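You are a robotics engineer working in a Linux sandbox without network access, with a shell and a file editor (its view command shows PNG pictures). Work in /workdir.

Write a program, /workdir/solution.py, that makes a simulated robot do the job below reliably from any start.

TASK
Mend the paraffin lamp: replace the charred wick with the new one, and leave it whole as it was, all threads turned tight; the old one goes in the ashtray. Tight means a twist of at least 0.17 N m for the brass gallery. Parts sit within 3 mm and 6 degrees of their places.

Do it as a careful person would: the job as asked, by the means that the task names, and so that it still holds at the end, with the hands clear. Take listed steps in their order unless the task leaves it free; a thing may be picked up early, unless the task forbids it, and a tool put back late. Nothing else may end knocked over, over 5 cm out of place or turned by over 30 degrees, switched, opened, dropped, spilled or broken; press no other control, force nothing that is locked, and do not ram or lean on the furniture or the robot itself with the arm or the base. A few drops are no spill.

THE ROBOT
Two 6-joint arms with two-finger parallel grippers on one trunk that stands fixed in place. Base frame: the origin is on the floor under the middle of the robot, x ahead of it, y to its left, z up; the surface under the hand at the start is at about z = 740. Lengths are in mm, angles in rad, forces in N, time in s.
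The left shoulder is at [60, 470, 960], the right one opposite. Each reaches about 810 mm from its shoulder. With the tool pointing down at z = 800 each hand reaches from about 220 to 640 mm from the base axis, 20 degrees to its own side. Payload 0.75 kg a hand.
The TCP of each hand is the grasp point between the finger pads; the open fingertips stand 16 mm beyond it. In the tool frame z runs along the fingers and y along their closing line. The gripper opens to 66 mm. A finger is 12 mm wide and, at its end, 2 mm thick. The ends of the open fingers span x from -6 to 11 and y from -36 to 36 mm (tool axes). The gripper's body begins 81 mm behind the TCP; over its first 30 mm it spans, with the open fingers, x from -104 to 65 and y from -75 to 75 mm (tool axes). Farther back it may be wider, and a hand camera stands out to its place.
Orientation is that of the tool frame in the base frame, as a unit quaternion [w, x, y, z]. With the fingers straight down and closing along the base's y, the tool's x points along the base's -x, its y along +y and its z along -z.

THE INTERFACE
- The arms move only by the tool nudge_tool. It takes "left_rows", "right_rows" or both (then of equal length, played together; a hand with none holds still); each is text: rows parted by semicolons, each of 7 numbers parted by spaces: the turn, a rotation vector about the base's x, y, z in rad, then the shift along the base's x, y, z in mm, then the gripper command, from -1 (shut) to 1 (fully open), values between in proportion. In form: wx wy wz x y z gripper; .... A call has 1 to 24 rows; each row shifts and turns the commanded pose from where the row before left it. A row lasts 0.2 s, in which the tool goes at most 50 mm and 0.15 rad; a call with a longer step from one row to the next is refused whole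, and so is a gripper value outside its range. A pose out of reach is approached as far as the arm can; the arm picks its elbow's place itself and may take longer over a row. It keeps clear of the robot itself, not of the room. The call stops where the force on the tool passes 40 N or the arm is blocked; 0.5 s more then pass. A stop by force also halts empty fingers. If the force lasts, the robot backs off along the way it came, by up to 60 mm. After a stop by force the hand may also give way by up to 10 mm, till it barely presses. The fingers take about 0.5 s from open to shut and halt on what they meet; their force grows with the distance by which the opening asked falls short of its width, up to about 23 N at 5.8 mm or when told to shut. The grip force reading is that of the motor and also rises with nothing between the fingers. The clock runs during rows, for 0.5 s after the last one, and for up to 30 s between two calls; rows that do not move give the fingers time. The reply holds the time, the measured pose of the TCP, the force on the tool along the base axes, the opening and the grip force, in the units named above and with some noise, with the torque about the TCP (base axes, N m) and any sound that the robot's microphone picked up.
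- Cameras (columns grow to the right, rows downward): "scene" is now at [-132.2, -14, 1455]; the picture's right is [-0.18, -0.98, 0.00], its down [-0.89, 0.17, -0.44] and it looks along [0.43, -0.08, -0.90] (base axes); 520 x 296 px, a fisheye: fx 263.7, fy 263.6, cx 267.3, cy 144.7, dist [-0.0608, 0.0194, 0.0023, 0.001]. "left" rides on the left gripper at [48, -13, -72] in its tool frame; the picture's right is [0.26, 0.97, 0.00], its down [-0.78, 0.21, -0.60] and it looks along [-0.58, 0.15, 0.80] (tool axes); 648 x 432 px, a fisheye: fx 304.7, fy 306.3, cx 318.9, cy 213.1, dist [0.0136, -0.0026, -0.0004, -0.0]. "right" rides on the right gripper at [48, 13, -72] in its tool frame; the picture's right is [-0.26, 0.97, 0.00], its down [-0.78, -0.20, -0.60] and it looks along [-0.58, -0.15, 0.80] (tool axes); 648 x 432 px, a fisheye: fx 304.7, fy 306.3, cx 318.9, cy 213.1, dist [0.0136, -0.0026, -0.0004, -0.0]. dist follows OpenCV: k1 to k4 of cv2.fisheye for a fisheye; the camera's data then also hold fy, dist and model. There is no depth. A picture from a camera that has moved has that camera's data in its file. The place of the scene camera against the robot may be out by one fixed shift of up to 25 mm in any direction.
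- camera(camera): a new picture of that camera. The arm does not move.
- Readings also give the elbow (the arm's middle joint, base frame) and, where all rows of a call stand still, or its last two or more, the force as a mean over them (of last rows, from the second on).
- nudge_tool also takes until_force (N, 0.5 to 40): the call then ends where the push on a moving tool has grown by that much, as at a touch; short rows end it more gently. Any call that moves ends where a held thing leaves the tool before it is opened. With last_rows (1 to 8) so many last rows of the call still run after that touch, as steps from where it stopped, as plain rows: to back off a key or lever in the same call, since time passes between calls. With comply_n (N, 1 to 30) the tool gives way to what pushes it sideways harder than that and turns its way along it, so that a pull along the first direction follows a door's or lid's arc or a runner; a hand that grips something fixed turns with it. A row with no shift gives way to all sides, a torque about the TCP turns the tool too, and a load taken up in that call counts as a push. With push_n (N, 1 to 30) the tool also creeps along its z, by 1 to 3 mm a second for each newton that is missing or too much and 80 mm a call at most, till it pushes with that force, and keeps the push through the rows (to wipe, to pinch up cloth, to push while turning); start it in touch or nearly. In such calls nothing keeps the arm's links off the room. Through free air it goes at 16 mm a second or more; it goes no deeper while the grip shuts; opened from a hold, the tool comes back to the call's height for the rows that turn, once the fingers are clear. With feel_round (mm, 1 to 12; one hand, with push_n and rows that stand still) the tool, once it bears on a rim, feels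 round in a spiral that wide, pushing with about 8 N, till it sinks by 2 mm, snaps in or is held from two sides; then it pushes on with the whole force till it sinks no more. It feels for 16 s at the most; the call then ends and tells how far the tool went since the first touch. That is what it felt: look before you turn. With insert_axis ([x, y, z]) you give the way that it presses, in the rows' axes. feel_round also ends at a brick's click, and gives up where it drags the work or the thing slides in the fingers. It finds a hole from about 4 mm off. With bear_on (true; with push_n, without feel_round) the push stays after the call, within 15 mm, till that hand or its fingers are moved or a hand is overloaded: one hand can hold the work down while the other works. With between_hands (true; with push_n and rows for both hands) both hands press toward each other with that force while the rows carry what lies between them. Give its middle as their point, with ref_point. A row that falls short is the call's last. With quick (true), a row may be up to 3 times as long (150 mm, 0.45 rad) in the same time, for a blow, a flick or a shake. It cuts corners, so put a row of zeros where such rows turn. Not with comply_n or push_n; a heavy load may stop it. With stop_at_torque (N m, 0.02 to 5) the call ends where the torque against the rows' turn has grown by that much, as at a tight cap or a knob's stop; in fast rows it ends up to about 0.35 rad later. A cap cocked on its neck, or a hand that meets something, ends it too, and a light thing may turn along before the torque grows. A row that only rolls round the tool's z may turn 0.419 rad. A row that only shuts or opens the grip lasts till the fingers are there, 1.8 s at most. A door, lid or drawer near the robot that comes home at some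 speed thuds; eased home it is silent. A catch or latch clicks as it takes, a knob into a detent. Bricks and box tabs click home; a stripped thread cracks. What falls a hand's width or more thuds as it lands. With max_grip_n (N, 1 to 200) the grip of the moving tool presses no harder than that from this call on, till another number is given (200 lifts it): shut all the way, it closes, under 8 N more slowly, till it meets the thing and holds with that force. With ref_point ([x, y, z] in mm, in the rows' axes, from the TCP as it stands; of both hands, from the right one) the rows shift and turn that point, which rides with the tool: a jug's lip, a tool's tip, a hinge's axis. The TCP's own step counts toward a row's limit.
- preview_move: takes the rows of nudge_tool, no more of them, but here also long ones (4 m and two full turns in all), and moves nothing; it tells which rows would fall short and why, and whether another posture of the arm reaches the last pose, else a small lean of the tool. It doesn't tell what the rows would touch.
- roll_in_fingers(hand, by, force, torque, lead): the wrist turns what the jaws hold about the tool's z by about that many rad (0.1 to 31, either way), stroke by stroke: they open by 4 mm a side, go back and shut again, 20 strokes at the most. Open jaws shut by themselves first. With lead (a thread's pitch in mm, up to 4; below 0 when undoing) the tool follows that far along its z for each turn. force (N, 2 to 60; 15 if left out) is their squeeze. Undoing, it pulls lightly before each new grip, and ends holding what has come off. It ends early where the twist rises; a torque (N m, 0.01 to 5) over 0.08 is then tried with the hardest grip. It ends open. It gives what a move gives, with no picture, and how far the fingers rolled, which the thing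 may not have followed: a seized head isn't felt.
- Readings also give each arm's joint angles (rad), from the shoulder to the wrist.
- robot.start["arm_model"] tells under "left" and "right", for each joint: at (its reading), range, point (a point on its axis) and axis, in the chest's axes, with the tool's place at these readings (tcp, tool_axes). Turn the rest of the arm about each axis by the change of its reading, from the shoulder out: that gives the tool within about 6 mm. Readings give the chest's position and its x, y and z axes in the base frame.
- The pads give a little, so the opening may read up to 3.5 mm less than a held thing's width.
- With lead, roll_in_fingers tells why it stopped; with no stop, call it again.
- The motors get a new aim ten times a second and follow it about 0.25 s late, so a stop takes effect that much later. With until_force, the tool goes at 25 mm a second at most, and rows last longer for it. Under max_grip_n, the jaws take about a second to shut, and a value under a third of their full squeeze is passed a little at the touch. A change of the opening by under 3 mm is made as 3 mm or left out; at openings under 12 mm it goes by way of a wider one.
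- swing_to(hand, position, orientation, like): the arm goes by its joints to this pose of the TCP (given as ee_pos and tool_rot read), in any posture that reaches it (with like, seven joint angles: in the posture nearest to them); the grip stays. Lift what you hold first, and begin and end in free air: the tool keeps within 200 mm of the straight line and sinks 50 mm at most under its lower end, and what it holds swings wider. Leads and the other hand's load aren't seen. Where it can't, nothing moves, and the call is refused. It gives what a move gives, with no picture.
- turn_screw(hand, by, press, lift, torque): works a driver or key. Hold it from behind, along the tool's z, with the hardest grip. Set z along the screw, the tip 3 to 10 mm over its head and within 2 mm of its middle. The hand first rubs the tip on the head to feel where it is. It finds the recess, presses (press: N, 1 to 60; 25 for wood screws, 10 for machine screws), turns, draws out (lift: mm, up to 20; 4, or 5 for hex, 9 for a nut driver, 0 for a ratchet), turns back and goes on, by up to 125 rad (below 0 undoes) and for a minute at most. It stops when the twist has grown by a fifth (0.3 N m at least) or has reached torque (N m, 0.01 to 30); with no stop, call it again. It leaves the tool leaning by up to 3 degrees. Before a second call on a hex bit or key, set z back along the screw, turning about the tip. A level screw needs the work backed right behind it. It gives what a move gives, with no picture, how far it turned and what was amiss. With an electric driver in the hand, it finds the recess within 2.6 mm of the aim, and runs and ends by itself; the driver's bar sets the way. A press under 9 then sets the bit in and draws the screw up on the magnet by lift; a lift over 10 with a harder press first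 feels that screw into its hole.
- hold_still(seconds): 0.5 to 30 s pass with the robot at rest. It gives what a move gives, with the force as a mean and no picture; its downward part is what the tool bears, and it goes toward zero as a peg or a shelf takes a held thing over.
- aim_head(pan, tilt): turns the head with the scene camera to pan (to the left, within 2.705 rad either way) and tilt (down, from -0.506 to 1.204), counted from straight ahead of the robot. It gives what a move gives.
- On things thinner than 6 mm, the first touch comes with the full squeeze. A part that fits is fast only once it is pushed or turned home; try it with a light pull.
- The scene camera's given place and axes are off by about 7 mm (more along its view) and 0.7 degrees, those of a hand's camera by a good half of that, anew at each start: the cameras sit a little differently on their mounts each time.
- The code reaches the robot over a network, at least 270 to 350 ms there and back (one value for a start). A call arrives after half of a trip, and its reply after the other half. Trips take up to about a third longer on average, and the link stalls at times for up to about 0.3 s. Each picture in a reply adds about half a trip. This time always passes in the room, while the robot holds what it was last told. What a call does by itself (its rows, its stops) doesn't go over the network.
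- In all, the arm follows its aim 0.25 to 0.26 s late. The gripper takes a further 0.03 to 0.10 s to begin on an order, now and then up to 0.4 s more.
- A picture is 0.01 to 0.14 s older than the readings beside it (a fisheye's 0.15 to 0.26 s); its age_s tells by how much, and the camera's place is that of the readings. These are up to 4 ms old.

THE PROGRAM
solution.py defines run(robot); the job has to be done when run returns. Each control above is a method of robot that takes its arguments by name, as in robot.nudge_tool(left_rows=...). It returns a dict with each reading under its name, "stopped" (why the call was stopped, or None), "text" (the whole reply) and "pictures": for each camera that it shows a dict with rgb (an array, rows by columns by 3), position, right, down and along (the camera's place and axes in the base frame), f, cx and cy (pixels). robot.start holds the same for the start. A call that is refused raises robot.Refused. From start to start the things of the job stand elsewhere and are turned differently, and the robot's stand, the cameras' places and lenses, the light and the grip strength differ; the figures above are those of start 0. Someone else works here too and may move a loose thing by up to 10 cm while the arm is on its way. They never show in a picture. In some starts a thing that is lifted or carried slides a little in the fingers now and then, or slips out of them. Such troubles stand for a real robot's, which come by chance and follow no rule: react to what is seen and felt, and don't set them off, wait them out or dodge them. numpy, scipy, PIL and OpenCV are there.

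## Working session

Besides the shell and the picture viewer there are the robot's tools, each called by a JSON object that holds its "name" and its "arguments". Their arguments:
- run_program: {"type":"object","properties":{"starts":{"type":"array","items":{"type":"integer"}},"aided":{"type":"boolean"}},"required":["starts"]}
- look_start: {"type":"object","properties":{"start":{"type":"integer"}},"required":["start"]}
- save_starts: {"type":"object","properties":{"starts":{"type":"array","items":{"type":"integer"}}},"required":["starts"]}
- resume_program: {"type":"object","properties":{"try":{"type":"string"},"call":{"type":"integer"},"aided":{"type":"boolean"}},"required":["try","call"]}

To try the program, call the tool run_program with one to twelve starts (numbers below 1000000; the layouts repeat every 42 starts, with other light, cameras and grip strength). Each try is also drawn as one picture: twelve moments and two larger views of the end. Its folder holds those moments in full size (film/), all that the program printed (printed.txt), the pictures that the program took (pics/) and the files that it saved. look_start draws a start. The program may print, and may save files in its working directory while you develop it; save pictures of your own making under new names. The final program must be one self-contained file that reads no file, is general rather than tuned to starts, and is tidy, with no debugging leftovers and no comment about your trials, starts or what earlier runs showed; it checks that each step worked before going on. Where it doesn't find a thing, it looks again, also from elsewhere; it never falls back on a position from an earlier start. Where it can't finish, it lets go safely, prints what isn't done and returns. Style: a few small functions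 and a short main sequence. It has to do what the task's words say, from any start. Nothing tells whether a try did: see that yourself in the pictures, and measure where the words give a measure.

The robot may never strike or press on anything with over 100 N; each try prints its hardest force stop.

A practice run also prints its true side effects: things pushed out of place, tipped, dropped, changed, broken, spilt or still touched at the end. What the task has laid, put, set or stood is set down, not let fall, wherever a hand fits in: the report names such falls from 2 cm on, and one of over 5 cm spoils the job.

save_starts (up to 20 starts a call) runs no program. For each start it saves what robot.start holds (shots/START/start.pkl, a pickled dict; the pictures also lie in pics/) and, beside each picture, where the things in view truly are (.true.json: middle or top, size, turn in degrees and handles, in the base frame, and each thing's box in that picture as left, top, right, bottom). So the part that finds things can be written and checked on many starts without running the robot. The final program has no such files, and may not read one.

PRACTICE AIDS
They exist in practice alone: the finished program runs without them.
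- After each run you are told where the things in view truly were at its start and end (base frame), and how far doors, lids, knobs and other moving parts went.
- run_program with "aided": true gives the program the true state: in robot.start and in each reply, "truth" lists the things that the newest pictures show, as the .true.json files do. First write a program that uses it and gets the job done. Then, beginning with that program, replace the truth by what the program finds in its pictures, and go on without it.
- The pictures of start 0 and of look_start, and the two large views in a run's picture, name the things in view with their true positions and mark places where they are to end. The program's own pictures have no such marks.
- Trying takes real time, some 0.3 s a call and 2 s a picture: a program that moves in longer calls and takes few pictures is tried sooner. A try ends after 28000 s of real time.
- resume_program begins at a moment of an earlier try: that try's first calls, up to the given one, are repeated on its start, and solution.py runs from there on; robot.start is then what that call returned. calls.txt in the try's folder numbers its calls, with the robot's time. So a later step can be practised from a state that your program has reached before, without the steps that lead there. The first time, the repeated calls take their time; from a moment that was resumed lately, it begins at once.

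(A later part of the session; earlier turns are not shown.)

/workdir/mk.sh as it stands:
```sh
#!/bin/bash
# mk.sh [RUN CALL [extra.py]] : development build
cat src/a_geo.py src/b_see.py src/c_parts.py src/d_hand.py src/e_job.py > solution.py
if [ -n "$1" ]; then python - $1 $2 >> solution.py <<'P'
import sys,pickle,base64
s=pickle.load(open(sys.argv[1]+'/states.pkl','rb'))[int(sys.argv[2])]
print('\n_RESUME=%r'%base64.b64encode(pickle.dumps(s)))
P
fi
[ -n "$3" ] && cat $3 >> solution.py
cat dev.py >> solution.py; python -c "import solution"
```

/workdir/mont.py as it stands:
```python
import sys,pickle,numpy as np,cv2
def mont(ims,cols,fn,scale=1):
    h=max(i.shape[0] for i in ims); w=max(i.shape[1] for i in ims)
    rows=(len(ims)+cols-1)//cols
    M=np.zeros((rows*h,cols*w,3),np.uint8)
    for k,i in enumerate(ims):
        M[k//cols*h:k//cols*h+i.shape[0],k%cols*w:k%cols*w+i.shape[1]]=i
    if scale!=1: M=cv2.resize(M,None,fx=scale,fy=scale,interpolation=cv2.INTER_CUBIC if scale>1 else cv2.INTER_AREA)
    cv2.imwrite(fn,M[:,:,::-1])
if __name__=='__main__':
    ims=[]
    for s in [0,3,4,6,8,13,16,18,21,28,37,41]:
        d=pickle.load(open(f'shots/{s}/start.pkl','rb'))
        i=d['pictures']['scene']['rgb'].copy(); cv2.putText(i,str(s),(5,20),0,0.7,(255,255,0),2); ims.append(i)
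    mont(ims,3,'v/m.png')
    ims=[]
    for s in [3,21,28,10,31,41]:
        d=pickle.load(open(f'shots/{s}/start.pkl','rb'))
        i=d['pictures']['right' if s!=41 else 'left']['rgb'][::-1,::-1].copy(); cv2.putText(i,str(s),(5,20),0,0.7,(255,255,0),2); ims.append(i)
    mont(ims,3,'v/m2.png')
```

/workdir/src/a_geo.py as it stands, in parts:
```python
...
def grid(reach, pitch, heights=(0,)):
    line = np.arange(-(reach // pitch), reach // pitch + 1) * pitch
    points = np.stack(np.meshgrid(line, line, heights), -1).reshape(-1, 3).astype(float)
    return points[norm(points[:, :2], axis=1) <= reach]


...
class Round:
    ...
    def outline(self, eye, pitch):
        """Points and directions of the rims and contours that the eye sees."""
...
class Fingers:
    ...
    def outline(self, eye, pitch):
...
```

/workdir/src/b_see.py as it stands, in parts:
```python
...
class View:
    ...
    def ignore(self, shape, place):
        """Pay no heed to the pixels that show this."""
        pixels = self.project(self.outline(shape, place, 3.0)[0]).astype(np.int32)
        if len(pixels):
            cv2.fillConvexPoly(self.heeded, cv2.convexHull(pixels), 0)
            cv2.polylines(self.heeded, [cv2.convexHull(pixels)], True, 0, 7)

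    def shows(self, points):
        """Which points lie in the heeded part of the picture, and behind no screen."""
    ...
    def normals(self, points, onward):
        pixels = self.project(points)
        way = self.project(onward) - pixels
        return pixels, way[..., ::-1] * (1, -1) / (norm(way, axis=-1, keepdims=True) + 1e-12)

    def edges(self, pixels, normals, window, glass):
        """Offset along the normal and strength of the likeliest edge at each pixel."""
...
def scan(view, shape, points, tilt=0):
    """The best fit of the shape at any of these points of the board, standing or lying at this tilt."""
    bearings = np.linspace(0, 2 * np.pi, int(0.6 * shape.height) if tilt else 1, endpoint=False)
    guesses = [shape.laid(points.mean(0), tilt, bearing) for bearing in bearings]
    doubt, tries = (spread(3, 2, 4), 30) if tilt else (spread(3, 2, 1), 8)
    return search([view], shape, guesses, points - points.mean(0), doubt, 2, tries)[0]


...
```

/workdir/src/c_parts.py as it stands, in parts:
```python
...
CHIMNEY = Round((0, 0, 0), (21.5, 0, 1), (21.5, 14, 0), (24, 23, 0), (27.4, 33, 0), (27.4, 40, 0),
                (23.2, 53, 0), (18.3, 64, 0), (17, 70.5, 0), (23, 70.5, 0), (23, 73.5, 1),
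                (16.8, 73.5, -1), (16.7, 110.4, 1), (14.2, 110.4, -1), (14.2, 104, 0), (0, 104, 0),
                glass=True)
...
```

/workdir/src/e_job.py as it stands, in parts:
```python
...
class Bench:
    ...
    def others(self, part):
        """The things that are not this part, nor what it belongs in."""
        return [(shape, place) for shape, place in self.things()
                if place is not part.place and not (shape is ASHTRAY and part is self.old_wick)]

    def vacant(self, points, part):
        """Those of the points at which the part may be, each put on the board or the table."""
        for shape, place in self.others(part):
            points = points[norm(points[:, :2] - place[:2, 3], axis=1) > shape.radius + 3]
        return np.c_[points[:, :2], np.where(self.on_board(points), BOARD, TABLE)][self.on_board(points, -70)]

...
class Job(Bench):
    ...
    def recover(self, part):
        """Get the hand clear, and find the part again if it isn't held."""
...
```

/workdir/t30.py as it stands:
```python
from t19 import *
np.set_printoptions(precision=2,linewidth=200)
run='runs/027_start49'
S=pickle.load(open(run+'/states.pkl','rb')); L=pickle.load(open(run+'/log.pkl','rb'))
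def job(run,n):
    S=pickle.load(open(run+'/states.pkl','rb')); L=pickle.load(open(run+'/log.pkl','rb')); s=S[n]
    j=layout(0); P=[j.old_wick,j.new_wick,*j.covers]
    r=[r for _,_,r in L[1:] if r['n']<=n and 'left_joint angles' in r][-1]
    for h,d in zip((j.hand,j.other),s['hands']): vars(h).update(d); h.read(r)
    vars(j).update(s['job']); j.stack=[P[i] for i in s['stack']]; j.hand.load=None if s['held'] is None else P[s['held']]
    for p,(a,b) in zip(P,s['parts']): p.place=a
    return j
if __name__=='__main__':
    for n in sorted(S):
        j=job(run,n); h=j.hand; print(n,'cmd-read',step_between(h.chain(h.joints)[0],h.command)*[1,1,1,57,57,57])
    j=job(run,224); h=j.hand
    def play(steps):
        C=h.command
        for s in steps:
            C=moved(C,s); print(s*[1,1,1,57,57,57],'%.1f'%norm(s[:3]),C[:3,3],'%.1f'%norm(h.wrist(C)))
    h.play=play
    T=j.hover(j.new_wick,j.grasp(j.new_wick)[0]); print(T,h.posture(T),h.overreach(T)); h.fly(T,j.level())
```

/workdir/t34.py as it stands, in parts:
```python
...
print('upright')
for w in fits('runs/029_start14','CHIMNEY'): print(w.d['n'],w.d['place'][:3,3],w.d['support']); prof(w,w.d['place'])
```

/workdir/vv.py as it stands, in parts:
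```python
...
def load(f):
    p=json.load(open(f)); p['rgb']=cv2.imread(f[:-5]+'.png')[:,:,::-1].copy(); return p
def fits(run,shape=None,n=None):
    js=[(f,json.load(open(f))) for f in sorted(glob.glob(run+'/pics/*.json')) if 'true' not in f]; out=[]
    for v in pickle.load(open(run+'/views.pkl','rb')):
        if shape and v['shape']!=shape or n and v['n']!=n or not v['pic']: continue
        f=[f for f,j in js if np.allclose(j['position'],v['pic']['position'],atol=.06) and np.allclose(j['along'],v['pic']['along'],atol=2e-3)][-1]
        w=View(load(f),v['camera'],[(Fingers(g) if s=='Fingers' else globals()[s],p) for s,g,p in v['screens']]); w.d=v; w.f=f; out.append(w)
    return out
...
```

```bash
cd /workdir && cat > t40.py <<'E'
from vv import fits
from t30 import *
np.set_printoptions(precision=1)
def test(run,n,name,ns,hide=None):
    j=job(run,n); p=[p for p in (j.new_wick,*j.covers) if p.shape is globals()[name]][0]; j.hand.load=None; j.stack=[q for q in j.stack if q is not p]
    for k in ns:
        w=fits(run,name,k)[0]; c=w.camera; point=c[:3,3]+c[:3,2]*(c[2,3]-749)/-c[2,2]
        for s,pl in j.others(p): w.ignore(s,pl)
        if hide is not None: w.ignore(p.shape,hide)
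        pts=j.vacant(point+grid(260,2.2),p); t=time.time(); a=scan(w,p.shape,pts); b=scan(w,p.shape,pts,p.lying)
        print(run[5:],k,name,'up',a.place[:2,3],'%.2f'%a.support,a.count,a.sure,'| lying',b.place[:3,3],'%.2f'%b.support,b.count,b.sure,'%.0fs'%(time.time()-t),flush=True)
if sys.argv[1]=='a': test('runs/029_start22',94,'CHIMNEY',(100,102,104,106,108,110,112))
else:
    test('runs/029_start1',232,'WICK',(237,239,241,243,245,247,249))
    test('runs/029_start1',232,'WICK',(237,239,241,243,245,247,249),fits('runs/029_start1','WICK',253)[0].d['place'])
E
python - <<'E'
import pickle; print(sorted(pickle.load(open('/workdir/runs/029_start22/states.pkl','rb')))[:14])
E
python t40.py a > /tmp/a & python t40.py b; wait; cat /tmp/a
```

```text
[0, 14, 17, 28, 37, 47, 62, 65, 75, 83, 93, 94, 126, 158]
029_start1 237 WICK up [416.4  62.2] 0.29 80 False | lying [451.5  55.6 755.9] 0.57 77 True 5s
029_start1 239 WICK up [313.1  81.6] 0.27 64 False | lying [452.6  54.9 756.6] 0.48 40 False 5s
029_start1 241 WICK up [419.3  56. ] 0.37 79 False | lying [453.7  57.4 756. ] 0.50 72 True 4s
029_start1 243 WICK up [424.6  63.4] 0.36 79 False | lying [451.   54.2 756.2] 0.58 85 True 5s
029_start1 245 WICK up [392.7   1.3] 0.40 42 False | lying [450.8  51.5 755.5] 0.61 98 True 5s
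029_start1 247 WICK up [442.1  85.3] 0.32 40 False | lying [438.2  63.2 755.9] 0.39 40 False 5s
029_start1 249 WICK up [371.2 536.4] 0.24 70 False | lying [369.7 563.8 756. ] 0.29 81 False 5s
029_start1 237 WICK up [399.4  54.8] 0.14 59 False | lying [331.5 262.6 747. ] 0.47 40 False 5s
029_start1 239 WICK up [313.1  81.6] 0.27 64 False | lying [332.4 244.3 747. ] 0.32 100 False 6s
029_start1 241 WICK up [384.8 -62.2] 0.35 56 False | lying [331.8 130.8 746.9] 0.41 49 False 6s
029_start1 243 WICK up [391.8   1.3] 0.35 40 False | lying [383.9 -15.5 755.9] 0.44 40 False 5s
029_start1 245 WICK up [392.7   1.3] 0.40 42 False | lying [385.6  33.1 755.9] 0.44 68 False 5s
029_start1 247 WICK up [729.2 115.2] 0.29 48 False | lying [378.7 164.4 756. ] 0.25 82 False 5s
029_start1 249 WICK up [371.2 536.4] 0.24 70 False | lying [369.7 563.8 756. ] 0.29 81 False 5s
029_start22 100 CHIMNEY up [716.6 378.5] 0.13 184 False | lying [537.5 281.  780.8] 0.40 135 False 23s
029_start22 102 CHIMNEY up [567. 318.] 0.15 159 False | lying [543.4 276.4 781. ] 0.40 99 False 27s
029_start22 104 CHIMNEY up [693.6  52.6] 0.15 157 False | lying [540.1 277.8 781.4] 0.34 117 False 20s
029_start22 106 CHIMNEY up [344.7  51.2] 0.16 272 False | lying [484.4  28.4 781.2] 0.22 93 False 30s
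029_start22 108 CHIMNEY up [388.1  97. ] 0.29 154 False | lying [425.3  42.  781.4] 0.35 159 False 30s
029_start22 110 CHIMNEY up [389.6 120.5] 0.13 211 False | lying [348.3 181.6 780.5] 0.41 140 False 25s
029_start22 112 CHIMNEY up [467.9 674.5] 0.13 160 False | lying [268.8 594.1 772.5] 0.28 99 False 27s
```

```bash
cd /workdir && cat > x8.py <<'E'

def _instead(j):
    try: j.recover(j.covers[2])
    except Trouble as t: print(t); raise SystemExit
E
./mk.sh runs/029_start22 94 x8.py
```

```text
(no output)
```

{"name": "resume_program", "arguments": {"try": "029_start22", "call": 94, "aided": true}}

```text
start 22: the program ran to its end; ended at 918 s after 370 calls; force stops 0; side effects: none; picture: runs/030_start22/film.png
truly, at the start (base frame, mm): wick middle [422.0, 171.0, 769.0], turned 140.0 degrees; glass chimney middle [520.0, 230.0, 903.0], turned -90.0 degrees; opal shade middle [520.0, 230.0, 915.0], turned -90.0 degrees; brass gallery middle [520.0, 230.0, 843.0], turned -90.0 degrees; dish top [383.0, 32.0, 753.0], turned -82.0 degrees; ashtray middle [383.0, 32.0, 758.0], turned -82.0 degrees; lamp font middle [520.0, 230.0, 795.0], turned -90.0 degrees; lamp board middle [500.0, 230.0, 756.0], turned -90.0 degrees
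truly, at the end (base frame, mm): wick middle [520.0, 230.0, 840.0], turned 151.0 degrees; burner cone middle [520.0, 231.0, 854.0], turned -88.0 degrees; glass chimney middle [604.0, 130.0, 804.0], turned -116.0 degrees; opal shade middle [432.0, 555.0, 779.0], turned -48.0 degrees; brass gallery middle [520.0, 231.0, 843.0], turned 60.0 degrees; charred wick middle [368.0, 49.0, 773.0], turned -114.0 degrees; dish top [383.0, 32.0, 753.0], turned -82.0 degrees; lamp font middle [520.0, 231.0, 795.0], turned -89.0 degrees; lamp board middle [500.0, 230.0, 756.0], turned -90.0 degrees
the lamp isn't to be seen where it stood
the lamp isn't to be seen where it stood
the lamp isn't to be seen where it stood
the lamp isn't to be seen where it stood
the lamp isn't to be seen where it stood
the lamp isn't to be seen where it stood
Stopped, as the lamp isn't to be seen where it stood.
real time 918 cpu 84 sim 918
```

```bash
cd /workdir && grep -vE 'lower \[' runs/030_start22/trace.txt | cut -c1-190 | awk 'NR<=50'; echo ...; grep -vE 'lower \[' runs/030_start22/trace.txt | cut -c1-190 | sed -n '/step 10 attempt/,$p' | head -70
```

```text
      [95] truth wick [422.0, 171.0, 769.0] yaw 140.0 tilt 0 foot 749.0
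      [95] truth glass chimney [564.0, 330.0, 774.0] yaw -7.0 tilt 98 foot 729.0
      [95] truth opal shade [431.0, 555.0, 779.0] yaw -48.0 tilt 0 foot 749.0
      [95] truth brass gallery [520.0, 230.0, 843.0] yaw -90.0 tilt 0 foot 825.0
      [95] truth lamp font [520.0, 230.0, 795.0] yaw -90.0 tilt 0 foot 749.0
      [95] truth ashtray [383.0, 32.0, 758.0] yaw -82.0 tilt 0 foot 749.0
   [97] MISHAP t=238
      [98] truth burner cone [520.0, 230.0, 854.0] yaw -90.0 tilt 0 foot 841.0
      [99] truth charred wick [520.0, 230.0, 840.0] yaw -90.0 tilt 0 foot 820.0
   [100] travel foot [451.5 325.7 949. ] z [  0.1   0.2 -57.3] j6 0.084 w 66.0 F [-8.1, 1.6, -3.6] T [-0.04, -0.04, 0.09]
   [101] fit CHIMNEY at [399.3 120.8 749.3] d=[-112.4 -178.8    2.7] tilt 0.1 sup 0.17/0.14 n 221 (0.9s)
   [101] fit CHIMNEY at [538.  279.4 781.2] d=[-28.5 -20.1   2.2] tilt 98.3 sup 0.47/0.45 n 134 (24.7s)
   [102] travel foot [ 472.5  354.9 1010. ] z [  0.2   0.  -57.3] j6 0.086 w 66.0 F [2.3, 0.2, 0.5] T [-0.05, 0.08, -0.04]
   [103] fit CHIMNEY at [540.8 276.9 781.7] d=[-71.9 -53.4   0.3] tilt 97.3 sup 0.42/0.36 n 129 (1.2s)
   [103] recover foot [ 472.5  354.9 1010. ] z [  0.2   0.  -57.3] j6 0.086 w 66.0 F [2.3, 0.2, 0.5] T [-0.05, 0.08, -0.04]
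== [103] t=271 step 3 attempt chimney
== [103] t=271 step 4 attempt gallery
      [104] truth cruet board [575.0, 230.0, 464.0] yaw -90.0 tilt 0 foot 442.0
   [105] travel foot [514.7 233.1 879.7] z [  0.1   0.2 -57.3] j6 0.082 w 66.0 F [0.7, 0.5, 0.4] T [0.07, 0.07, -0.04]
   [106] fit WITH_GALLERY at [514.7 230.5 749.1] d=[-0.4  1.6 -1. ] tilt 0.2 sup 0.67/0.31 n 493 (0.4s)
   [106] travel foot [514.7 233.1 879.7] z [  0.1   0.2 -57.3] j6 0.082 w 66.0 F [0.7, 0.5, 0.4] T [0.07, 0.07, -0.04]
   [118] lower -> -1.1 foot [511.8 232.2 844.2] z [ -0.4  -0.2 -57.3] j6 0.079 w 66.0 F [1.5, -0.7, 0.2] T [0.0, -0.04, 0.02]
   [118] straddle foot [511.8 232.2 844.2] z [ -0.4  -0.2 -57.3] j6 0.079 w 66.0 F [1.5, -0.7, 0.2] T [0.0, -0.04, 0.02]
   [119] shut_on foot [511.9 232.4 843.6] z [ -0.3  -0.1 -57.3] j6 0.079 w 49.8 F [6.9, -3.4, 2.1] T [0.2, 0.06, 0.01]
      [120] truth brass gallery [520.0, 230.0, 843.0] yaw -70.0 tilt 0 foot 825.0
      [121] truth burner cone [520.0, 231.0, 854.0] yaw -89.0 tilt 0 foot 841.0
      [121] truth brass gallery [520.0, 231.0, 844.0] yaw 49.0 tilt 0 foot 826.0
      [121] truth charred wick [520.0, 231.0, 840.0] yaw -89.0 tilt 0 foot 820.0
      [121] truth lamp font [520.0, 231.0, 795.0] yaw -89.0 tilt 0 foot 749.0
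      [122] truth brass gallery [520.0, 231.0, 844.0] yaw 50.0 tilt 0 foot 826.0
      [124] truth brass gallery [520.0, 231.0, 844.0] yaw 49.0 tilt 0 foot 826.0
   [124] shut_on foot [516.1 231.9 846.6] z [ -3.    0.7 -57.2] j6 -2.510 w 51.3 F [2.3, -1.4, 5.1] T [0.04, 0.25, 0.12]
      [125] truth brass gallery [520.0, 231.0, 846.0] yaw -25.0 tilt 0 foot 827.0
   [128] shut_on foot [515.1 231.3 847.8] z [ -2.9   0.7 -57.2] j6 -2.510 w 49.8 F [-11.2, 5.5, -0.1] T [0.15, -0.31, 0.0]
      [129] truth brass gallery [520.0, 231.0, 847.0] yaw -99.0 tilt 0 foot 829.0
   [132] shut_on foot [515.3 231.9 849.6] z [ -3.3   0.7 -57.2] j6 -2.508 w 51.3 F [-14.3, 6.4, 0.2] T [-0.04, -0.26, 0.12]
      [133] truth brass gallery [519.0, 231.0, 847.0] yaw 44.0 tilt 0 foot 829.0
      [134] truth brass gallery [519.0, 231.0, 852.0] yaw 44.0 tilt 0 foot 834.0
   [135] fit GALLERY at [514.2 231.1 835.3] d=[-2.4  1.5  0.2] tilt 0.0 sup 0.59/0.00 n 734 (0.3s)
   [135] sight_load foot [514.2 231.1 835.3] z [ -0.5  -0.2 -57.3] j6 -0.002 w 51.3 F [15.2, -7.2, -1.3] T [0.0, 0.08, -0.08]
      hold [ 2.9 -0.  35.3] [  0.4  -0.5 -57.3] change [-2.9 -0.   0.2] 0.6
   [135] fit WITH_CONE at [515.1 230.6 751. ] d=[0.3 0.1 1.9] tilt 0.3 sup 0.71/0.46 n 442 (0.5s)
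   [135] comes_off foot [514.2 231.1 835.3] z [ -0.5  -0.2 -57.3] j6 -0.002 w 51.3 F [15.2, -7.2, -1.3] T [0.0, 0.08, -0.08]
      [136] truth burner cone [519.0, 232.0, 854.0] yaw -89.0 tilt 0 foot 841.0
      [136] truth brass gallery [519.0, 231.0, 897.0] yaw 44.0 tilt 1 foot 878.0
      [136] truth charred wick [519.0, 231.0, 840.0] yaw -89.0 tilt 0 foot 820.0
      [137] truth brass gallery [418.0, 413.0, 801.0] yaw 72.0 tilt 2 foot 782.0
      [138] truth brass gallery [422.0, 416.0, 789.0] yaw 72.0 tilt 1 foot 770.0
   [138] travel foot [420.2 416.2 772.4] z [ -0.1  -0.1 -57.3] j6 0.075 w 51.0 F [-0.1, -1.3, -2.3] T [0.01, -0.05, 0.02]
   [139] fit GALLERY at [417.5 416.9 771.9] d=[-2.7  0.7 -0.5] tilt 1.0 sup 0.64/0.00 n 729 (0.3s)
...
== [363] t=677 step 10 attempt chimney
   [366] travel foot [569.5 361.9 819.6] z [-15.5 -42.6 -35. ] j6 -2.011 w 66.0 F [3.0, -0.6, -1.8] T [0.14, -0.04, 0.09]
   [367] fit CHIMNEY at [543.  277.4 782. ] d=[2.1 0.5 0.3] tilt 97.4 sup 0.22/0.18 n 387 (0.3s)
   [367] fit CHIMNEY at [539.2 279.5 783.3] d=[-1.6  2.6  1.6] tilt 98.1 sup 0.33/0.23 n 391 (0.4s)
   [369] travel foot [480.4 302.5 923.9] z [ -1.4   1.9 -57.3] j6 0.070 w 66.0 F [2.5, -1.3, -1.8] T [0.03, -0.11, 0.01]
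   [370] fit CHIMNEY at [682.2 182.6 740.3] d=[164.1 -99.7  -6.3] tilt 0.1 sup 0.12/0.10 n 209 (1.0s)
   [370] fit CHIMNEY at [540.2 278.2 781.6] d=[-32.6  -4.1   2.6] tilt 97.8 sup 0.38/0.36 n 140 (25.1s)
   [371] travel foot [516.3 342.1 880.8] z [ -0.1   0.2 -57.3] j6 0.082 w 66.0 F [-6.8, 1.0, -1.0] T [0.05, -0.14, -0.01]
   [372] fit CHIMNEY at [540.4 278.4 781.6] d=[-74.  -50.9   0.2] tilt 98.3 sup 0.41/0.37 n 200 (1.5s)
   [374] travel foot [571.7 363.5 819.1] z [-14.3 -45.  -32.5] j6 -2.100 w 66.0 F [6.3, 0.2, 0.0] T [0.05, 0.24, -0.06]
   [384] lower -> -3.2 foot [571.6 363.4 762.4] z [-14.2 -44.8 -32.7] j6 -2.164 w 66.0 F [-3.6, 0.8, 1.4] T [0.05, -0.17, 0.1]
   [384] straddle foot [571.6 363.4 762.4] z [-14.2 -44.8 -32.7] j6 -2.164 w 66.0 F [-3.6, 0.8, 1.4] T [0.05, -0.17, 0.1]
      [385] truth glass chimney [564.0, 330.0, 774.0] yaw -5.0 tilt 98 foot 729.0
   [385] shut_on foot [571.8 363.1 762.7] z [-14.2 -44.9 -32.6] j6 -2.164 w 32.7 F [7.7, 0.7, -0.5] T [0.06, 0.14, -0.08]
      [386] truth glass chimney [562.0, 332.0, 797.0] yaw -10.0 tilt 95 foot 754.0
      [387] truth glass chimney [439.0, 291.0, 943.0] yaw -73.0 tilt 39 foot 881.0
      [388] truth glass chimney [519.0, 235.0, 942.0] yaw -72.0 tilt 12 foot 881.0
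      [389] truth glass chimney [520.0, 236.0, 929.0] yaw -70.0 tilt 11 foot 868.0
      [390] truth glass chimney [518.0, 234.0, 939.0] yaw -70.0 tilt 11 foot 878.0
   [390] travel foot [513.2 229.9 884.3] z [  8.6  39.5 -40.6] j6 -1.169 w 32.7 F [10.7, -9.2, 2.0] T [0.04, 0.09, 0.04]
   [391] fit CHIMNEY at [516.9 241.7 885.5] d=[ 3.7 11.8  1.2] tilt 10.3 sup 0.63/0.42 n 186 (0.3s)
   [391] sight_load foot [516.9 241.7 885.5] z [  8.6  39.5 -40.6] j6 -1.169 w 32.7 F [10.7, -9.2, 2.0] T [0.04, 0.09, 0.04]
      hold [-54.7   1.1  85.6] [ 32.6  -0.6 -47.1] change [-12.3   1.1   1.2] 10.4
   [391] fit WITH_GALLERY at [515.3 231.5 746.1] d=[ 1.2  0.  -3.7] tilt 0.6 sup 0.49/0.47 n 288 (0.2s)
      [392] truth glass chimney [488.0, 252.0, 951.0] yaw 26.0 tilt 10 foot 890.0
      [393] truth glass chimney [513.0, 238.0, 930.0] yaw 74.0 tilt 3 foot 874.0
      [394] truth glass chimney [519.0, 230.0, 926.0] yaw 73.0 tilt 1 foot 871.0
      [395] truth glass chimney [521.0, 231.0, 934.0] yaw 73.0 tilt 1 foot 878.0
      [396] truth glass chimney [517.0, 230.0, 935.0] yaw 72.0 tilt 1 foot 879.0
      [397] truth glass chimney [519.0, 229.0, 926.0] yaw 73.0 tilt 1 foot 870.0
   [397] travel foot [515.4 230.  872.9] z [-24.3 -21.8 -47. ] j6 1.232 w 32.7 F [18.6, -6.6, 2.6] T [0.0, 0.16, 0.06]
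   [398] fit CHIMNEY at [514.6 226.9 873.7] d=[-0.8 -3.1  0.8] tilt 1.8 sup 0.66/0.59 n 173 (0.3s)
   [398] sight_load foot [514.6 226.9 873.7] z [-24.3 -21.8 -47. ] j6 1.232 w 32.7 F [18.6, -6.6, 2.6] T [0.0, 0.16, 0.06]
      hold [-52.   -0.7  86.4] [ 31.3   0.3 -48. ] change [-2.6 -1.7  0.8] 1.7
   [398] fit WITH_GALLERY at [513.  231.8 743.9] d=[-2.3  0.3 -2.2] tilt 1.0 sup 0.28/0.23 n 203 (0.3s)
   [398] fit WITH_GALLERY at [512.3 225.  746.5] d=[-3.  -6.5  0.4] tilt 1.2 sup 0.37/0.29 n 221 (0.6s)
   [398] fit GALLERY at [510.3 224.7 820.1] d=[-5.  -6.8 -2.2] tilt 0.4 sup 0.21/0.21 n 252 (0.1s)
   [398] fit GALLERY at [513.2 222.9 822.3] d=[-2.1 -8.6 -0.1] tilt 0.0 sup 0.23/0.19 n 223 (0.2s)
the lamp isn't to be seen where it stood
      [399] truth glass chimney [519.0, 230.0, 949.0] yaw 73.0 tilt 1 foot 893.0
   [399] recover foot [514.1 227.7 897.1] z [-24.2 -21.7 -47.2] j6 1.283 w 32.7 F [-18.6, 4.8, -4.9] T [0.0, -0.17, -0.02]
      [400] truth glass chimney [493.0, 242.0, 946.0] yaw -22.0 tilt 11 foot 885.0
      [401] truth glass chimney [513.0, 234.0, 927.0] yaw -64.0 tilt 3 foot 870.0
      [402] truth glass chimney [519.0, 231.0, 928.0] yaw -64.0 tilt 1 foot 872.0
   [402] travel foot [513.1 231.7 874.2] z [  3.5  31.3 -47.8] j6 -1.065 w 32.7 F [-10.4, 8.4, -4.7] T [-0.17, -0.07, -0.01]
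      [403] truth glass chimney [519.0, 231.0, 930.0] yaw -64.0 tilt 1 foot 875.0
   [403] fit CHIMNEY at [512.6 230.5 873.6] d=[-0.5 -1.1 -0.6] tilt 0.7 sup 0.70/0.00 n 179 (0.3s)
   [403] sight_load foot [512.6 230.5 873.6] z [  3.5  31.3 -47.8] j6 -1.065 w 32.7 F [-10.4, 8.4, -4.7] T [-0.17, -0.07, -0.01]
      hold [-53.4  -1.1  86.3] [ 31.9   0.5 -47.6] change [ 1.2 -0.4 -0.6] 0.7
   [403] fit WITH_GALLERY at [512.8 235.1 741.5] d=[-2.5  3.6 -4.7] tilt 0.4 sup 0.32/0.30 n 194 (0.2s)
   [403] fit WITH_GALLERY at [512.  236.6 746.1] d=[-3.3  5.1 -0.1] tilt 0.2 sup 0.31/0.30 n 194 (0.5s)
   [403] fit GALLERY at [511.2 235.7 818.2] d=[-4.1  4.2 -4.2] tilt 0.1 sup 0.29/0.26 n 219 (0.1s)
   [403] fit GALLERY at [518.4 228.4 821.8] d=[ 3.1 -3.1 -0.5] tilt 0.2 sup 0.27/0.27 n 251 (0.2s)
the lamp isn't to be seen where it stood
      [404] truth glass chimney [519.0, 230.0, 951.0] yaw -64.0 tilt 1 foot 895.0
   [404] recover foot [514.  228.6 896.8] z [  3.7  31.  -48.1] j6 -1.121 w 32.7 F [-17.5, 13.0, -6.4] T [-0.15, -0.12, 0.02]
      [405] truth glass chimney [520.0, 234.0, 926.0] yaw -64.0 tilt 0 foot 871.0
      [406] truth glass chimney [522.0, 232.0, 930.0] yaw -65.0 tilt 1 foot 875.0
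   [406] travel foot [517.2 231.2 876.7] z [  4.3  31.5 -47.7] j6 -1.075 w 32.7 F [14.2, -11.5, 2.2] T [0.07, 0.08, -0.07]
   [407] fit CHIMNEY at [517.3 231.  876.7] d=[ 0.1 -0.2  0.1] tilt 0.3 sup 0.70/0.00 n 179 (0.3s)
   [407] sight_load foot [517.3 231.  876.7] z [  4.3  31.5 -47.7] j6 -1.075 w 32.7 F [14.2, -11.5, 2.2] T [0.07, 0.08, -0.07]
      hold [-53.5  -1.   86.1] [ 31.9   0.4 -47.6] change [0.2 0.1 0.1] 0.1
   [407] fit WITH_GALLERY at [516.3 232.4 742. ] d=[ 1.   0.9 -4.1] tilt 0.4 sup 0.30/0.26 n 186 (0.2s)
   [407] fit WITH_GALLERY at [530.2 235.2 747.3] d=[14.9  3.7  1.1] tilt 0.7 sup 0.31/0.29 n 244 (0.5s)
   [407] fit GALLERY at [517.3 236.6 818.5] d=[ 2.   5.  -3.9] tilt 0.1 sup 0.27/0.26 n 228 (0.1s)
   [407] fit GALLERY at [516.  231.3 823. ] d=[ 0.7 -0.2  0.6] tilt 0.2 sup 0.31/0.27 n 228 (0.2s)
the lamp isn't to be seen where it stood
      [408] truth glass chimney [522.0, 232.0, 950.0] yaw -64.0 tilt 1 foot 894.0
   [408] recover foot [516.8 230.7 896.5] z [  4.3  31.3 -47.8] j6 -1.112 w 32.7 F [-17.2, 13.4, -6.1] T [-0.16, -0.08, 0.02]
      [409] truth glass chimney [519.0, 234.0, 924.0] yaw -65.0 tilt 1 foot 868.0
```

View /workdir/runs/030_start22/film.png

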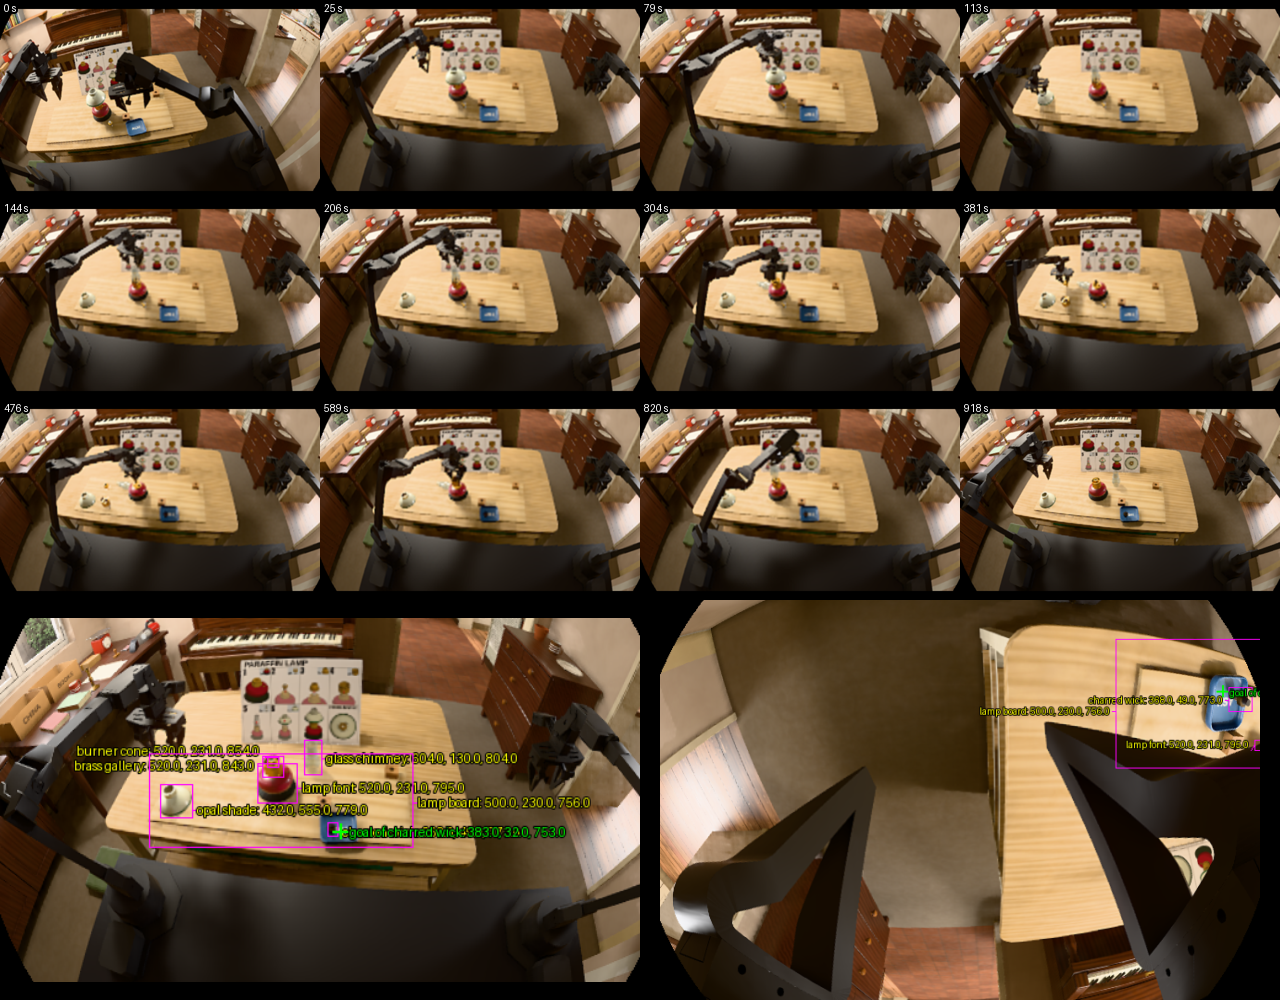

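```bash
cd /workdir && cat > t41.py <<'E'
from vv import fits
from t30 import *
np.set_printoptions(precision=2)
def stats(w,place):
    P,O=w.outline(CHIMNEY,place,3.0); s=w.shows(P); U,N=w.normals(P[s],O[s]); r=[]
    o,st=w.edges(U,N,1.0,True); n=max(len(o),40)
    for tol in (.9,1.4,2): r.append((np.clip((st-2)/4,0,1)*np.exp(-(o/tol)**2)).sum()/n)
    r.append((np.clip((st-2)/4,0,1)*np.clip((50-st)/20,0,1)*np.exp(-(o/1.4)**2)).sum()/n)
    return np.array(r),n,round(.28+1.6/n**.5,2)
print('true')
for run,ns in (('runs/030_start22',(101,103,367,370,372)),):
    for n in ns:
        w=fits(run,'CHIMNEY',n)[-1]; print(n,*stats(w,w.d['place']))
print('upright')
for w in fits('runs/029_start14','CHIMNEY')[::2]: print(w.d['n'],*stats(w,w.d['place']))
print('false')
for run in ('runs/029_start22',):
    for w in fits(run,'CHIMNEY')[6:40]:
        p=w.d['place']
        if norm(p[:2,3]-(540,278))>15: print(w.d['n'],p[:2,3].round(),*stats(w,p))
j=job('runs/029_start22',94); p=j.covers[2]; j.hand.load=None
for k,at in ((108,(425,42)),(110,(348,181)),(112,(269,594))):
    w=fits('runs/029_start22','CHIMNEY',k)[0]
    for s,pl in j.others(p): w.ignore(s,pl)
    f=scan(w,CHIMNEY,j.vacant(np.r_[at,749]+grid(70,2.2),p),97.5); print(k,f.place[:2,3].round(),*stats(w,f.place))
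E
python t41.py
```

```text
true
101 [0.38 0.48 0.57 0.47] 170 0.4
103 [0.43 0.51 0.59 0.5 ] 129 0.42
367 [0.34 0.42 0.47 0.4 ] 393 0.36
370 [0.32 0.41 0.5  0.41] 183 0.4
372 [0.41 0.51 0.59 0.49] 200 0.39
upright
62 [0.61 0.7  0.76 0.67] 293 0.37
64 [0.65 0.73 0.78 0.65] 389 0.36
76 [0.49 0.57 0.62 0.54] 487 0.35
88 [0.55 0.63 0.68 0.62] 378 0.36
487 [0.48 0.56 0.61 0.56] 307 0.37
502 [0.54 0.64 0.7  0.56] 477 0.35
521 [0.65 0.74 0.79 0.67] 369 0.36
false
104 [360.  91.] [0.17 0.22 0.26 0.07] 202 0.39
106 [398.  63.] [0.13 0.16 0.18 0.11] 174 0.4
108 [395.  62.] [0.21 0.28 0.35 0.17] 227 0.39
110 [526. 161.] [0.18 0.23 0.28 0.12] 129 0.42
112 [279. 636.] [0.16 0.18 0.2  0.18] 81 0.46
114 [580. 211.] [0.23 0.28 0.31 0.16] 61 0.48
118 [501.  73.] [0.19 0.23 0.26 0.15] 84 0.45
120 [540. 344.] [0.18 0.24 0.3  0.17] 132 0.42
122 [424.  62.] [0.27 0.31 0.35 0.07] 88 0.45
126 [707. 337.] [0.24 0.28 0.34 0.28] 142 0.41
132 [405. 122.] [0.18 0.24 0.29 0.12] 233 0.38
134 [400. 180.] [0.16 0.21 0.25 0.18] 106 0.44
136 [406.  80.] [0.2  0.26 0.31 0.12] 203 0.39
138 [397.  71.] [0.15 0.17 0.19 0.05] 190 0.4
140 [397.  56.] [0.19 0.26 0.31 0.2 ] 252 0.38
142 [525. 160.] [0.19 0.24 0.28 0.13] 131 0.42
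144 [436. 224.] [0.23 0.28 0.32 0.25] 97 0.44
146 [578. 211.] [0.26 0.3  0.34 0.16] 61 0.48
150 [499.  72.] [0.19 0.22 0.25 0.15] 83 0.46
152 [541. 347.] [0.19 0.25 0.31 0.17] 137 0.42
154 [423.  64.] [0.29 0.33 0.36 0.09] 90 0.45
156 [532. 209.] [0.19 0.25 0.31 0.16] 142 0.41
158 [272. 550.] [0.11 0.12 0.12 0.09] 120 0.43
164 [407. 109.] [0.17 0.22 0.26 0.16] 227 0.39
166 [657. 391.] [0.13 0.18 0.22 0.18] 214 0.39
168 [404.  96.] [0.2  0.25 0.29 0.13] 203 0.39
170 [380. -16.] [0.19 0.27 0.34 0.17] 79 0.46
172 [ 323. -120.] [0.18 0.22 0.25 0.22] 163 0.41
174 [524. 160.] [0.17 0.24 0.29 0.14] 132 0.42
176 [436. 224.] [0.21 0.28 0.33 0.26] 97 0.44
178 [578. 212.] [0.24 0.28 0.32 0.14] 60 0.49
108 [422.  64.] [0.26 0.34 0.4  0.05] 127 0.42
110 [348. 182.] [0.41 0.43 0.44 0.34] 139 0.42
112 [269. 594.] [0.27 0.31 0.34 0.3 ] 99 0.44
```

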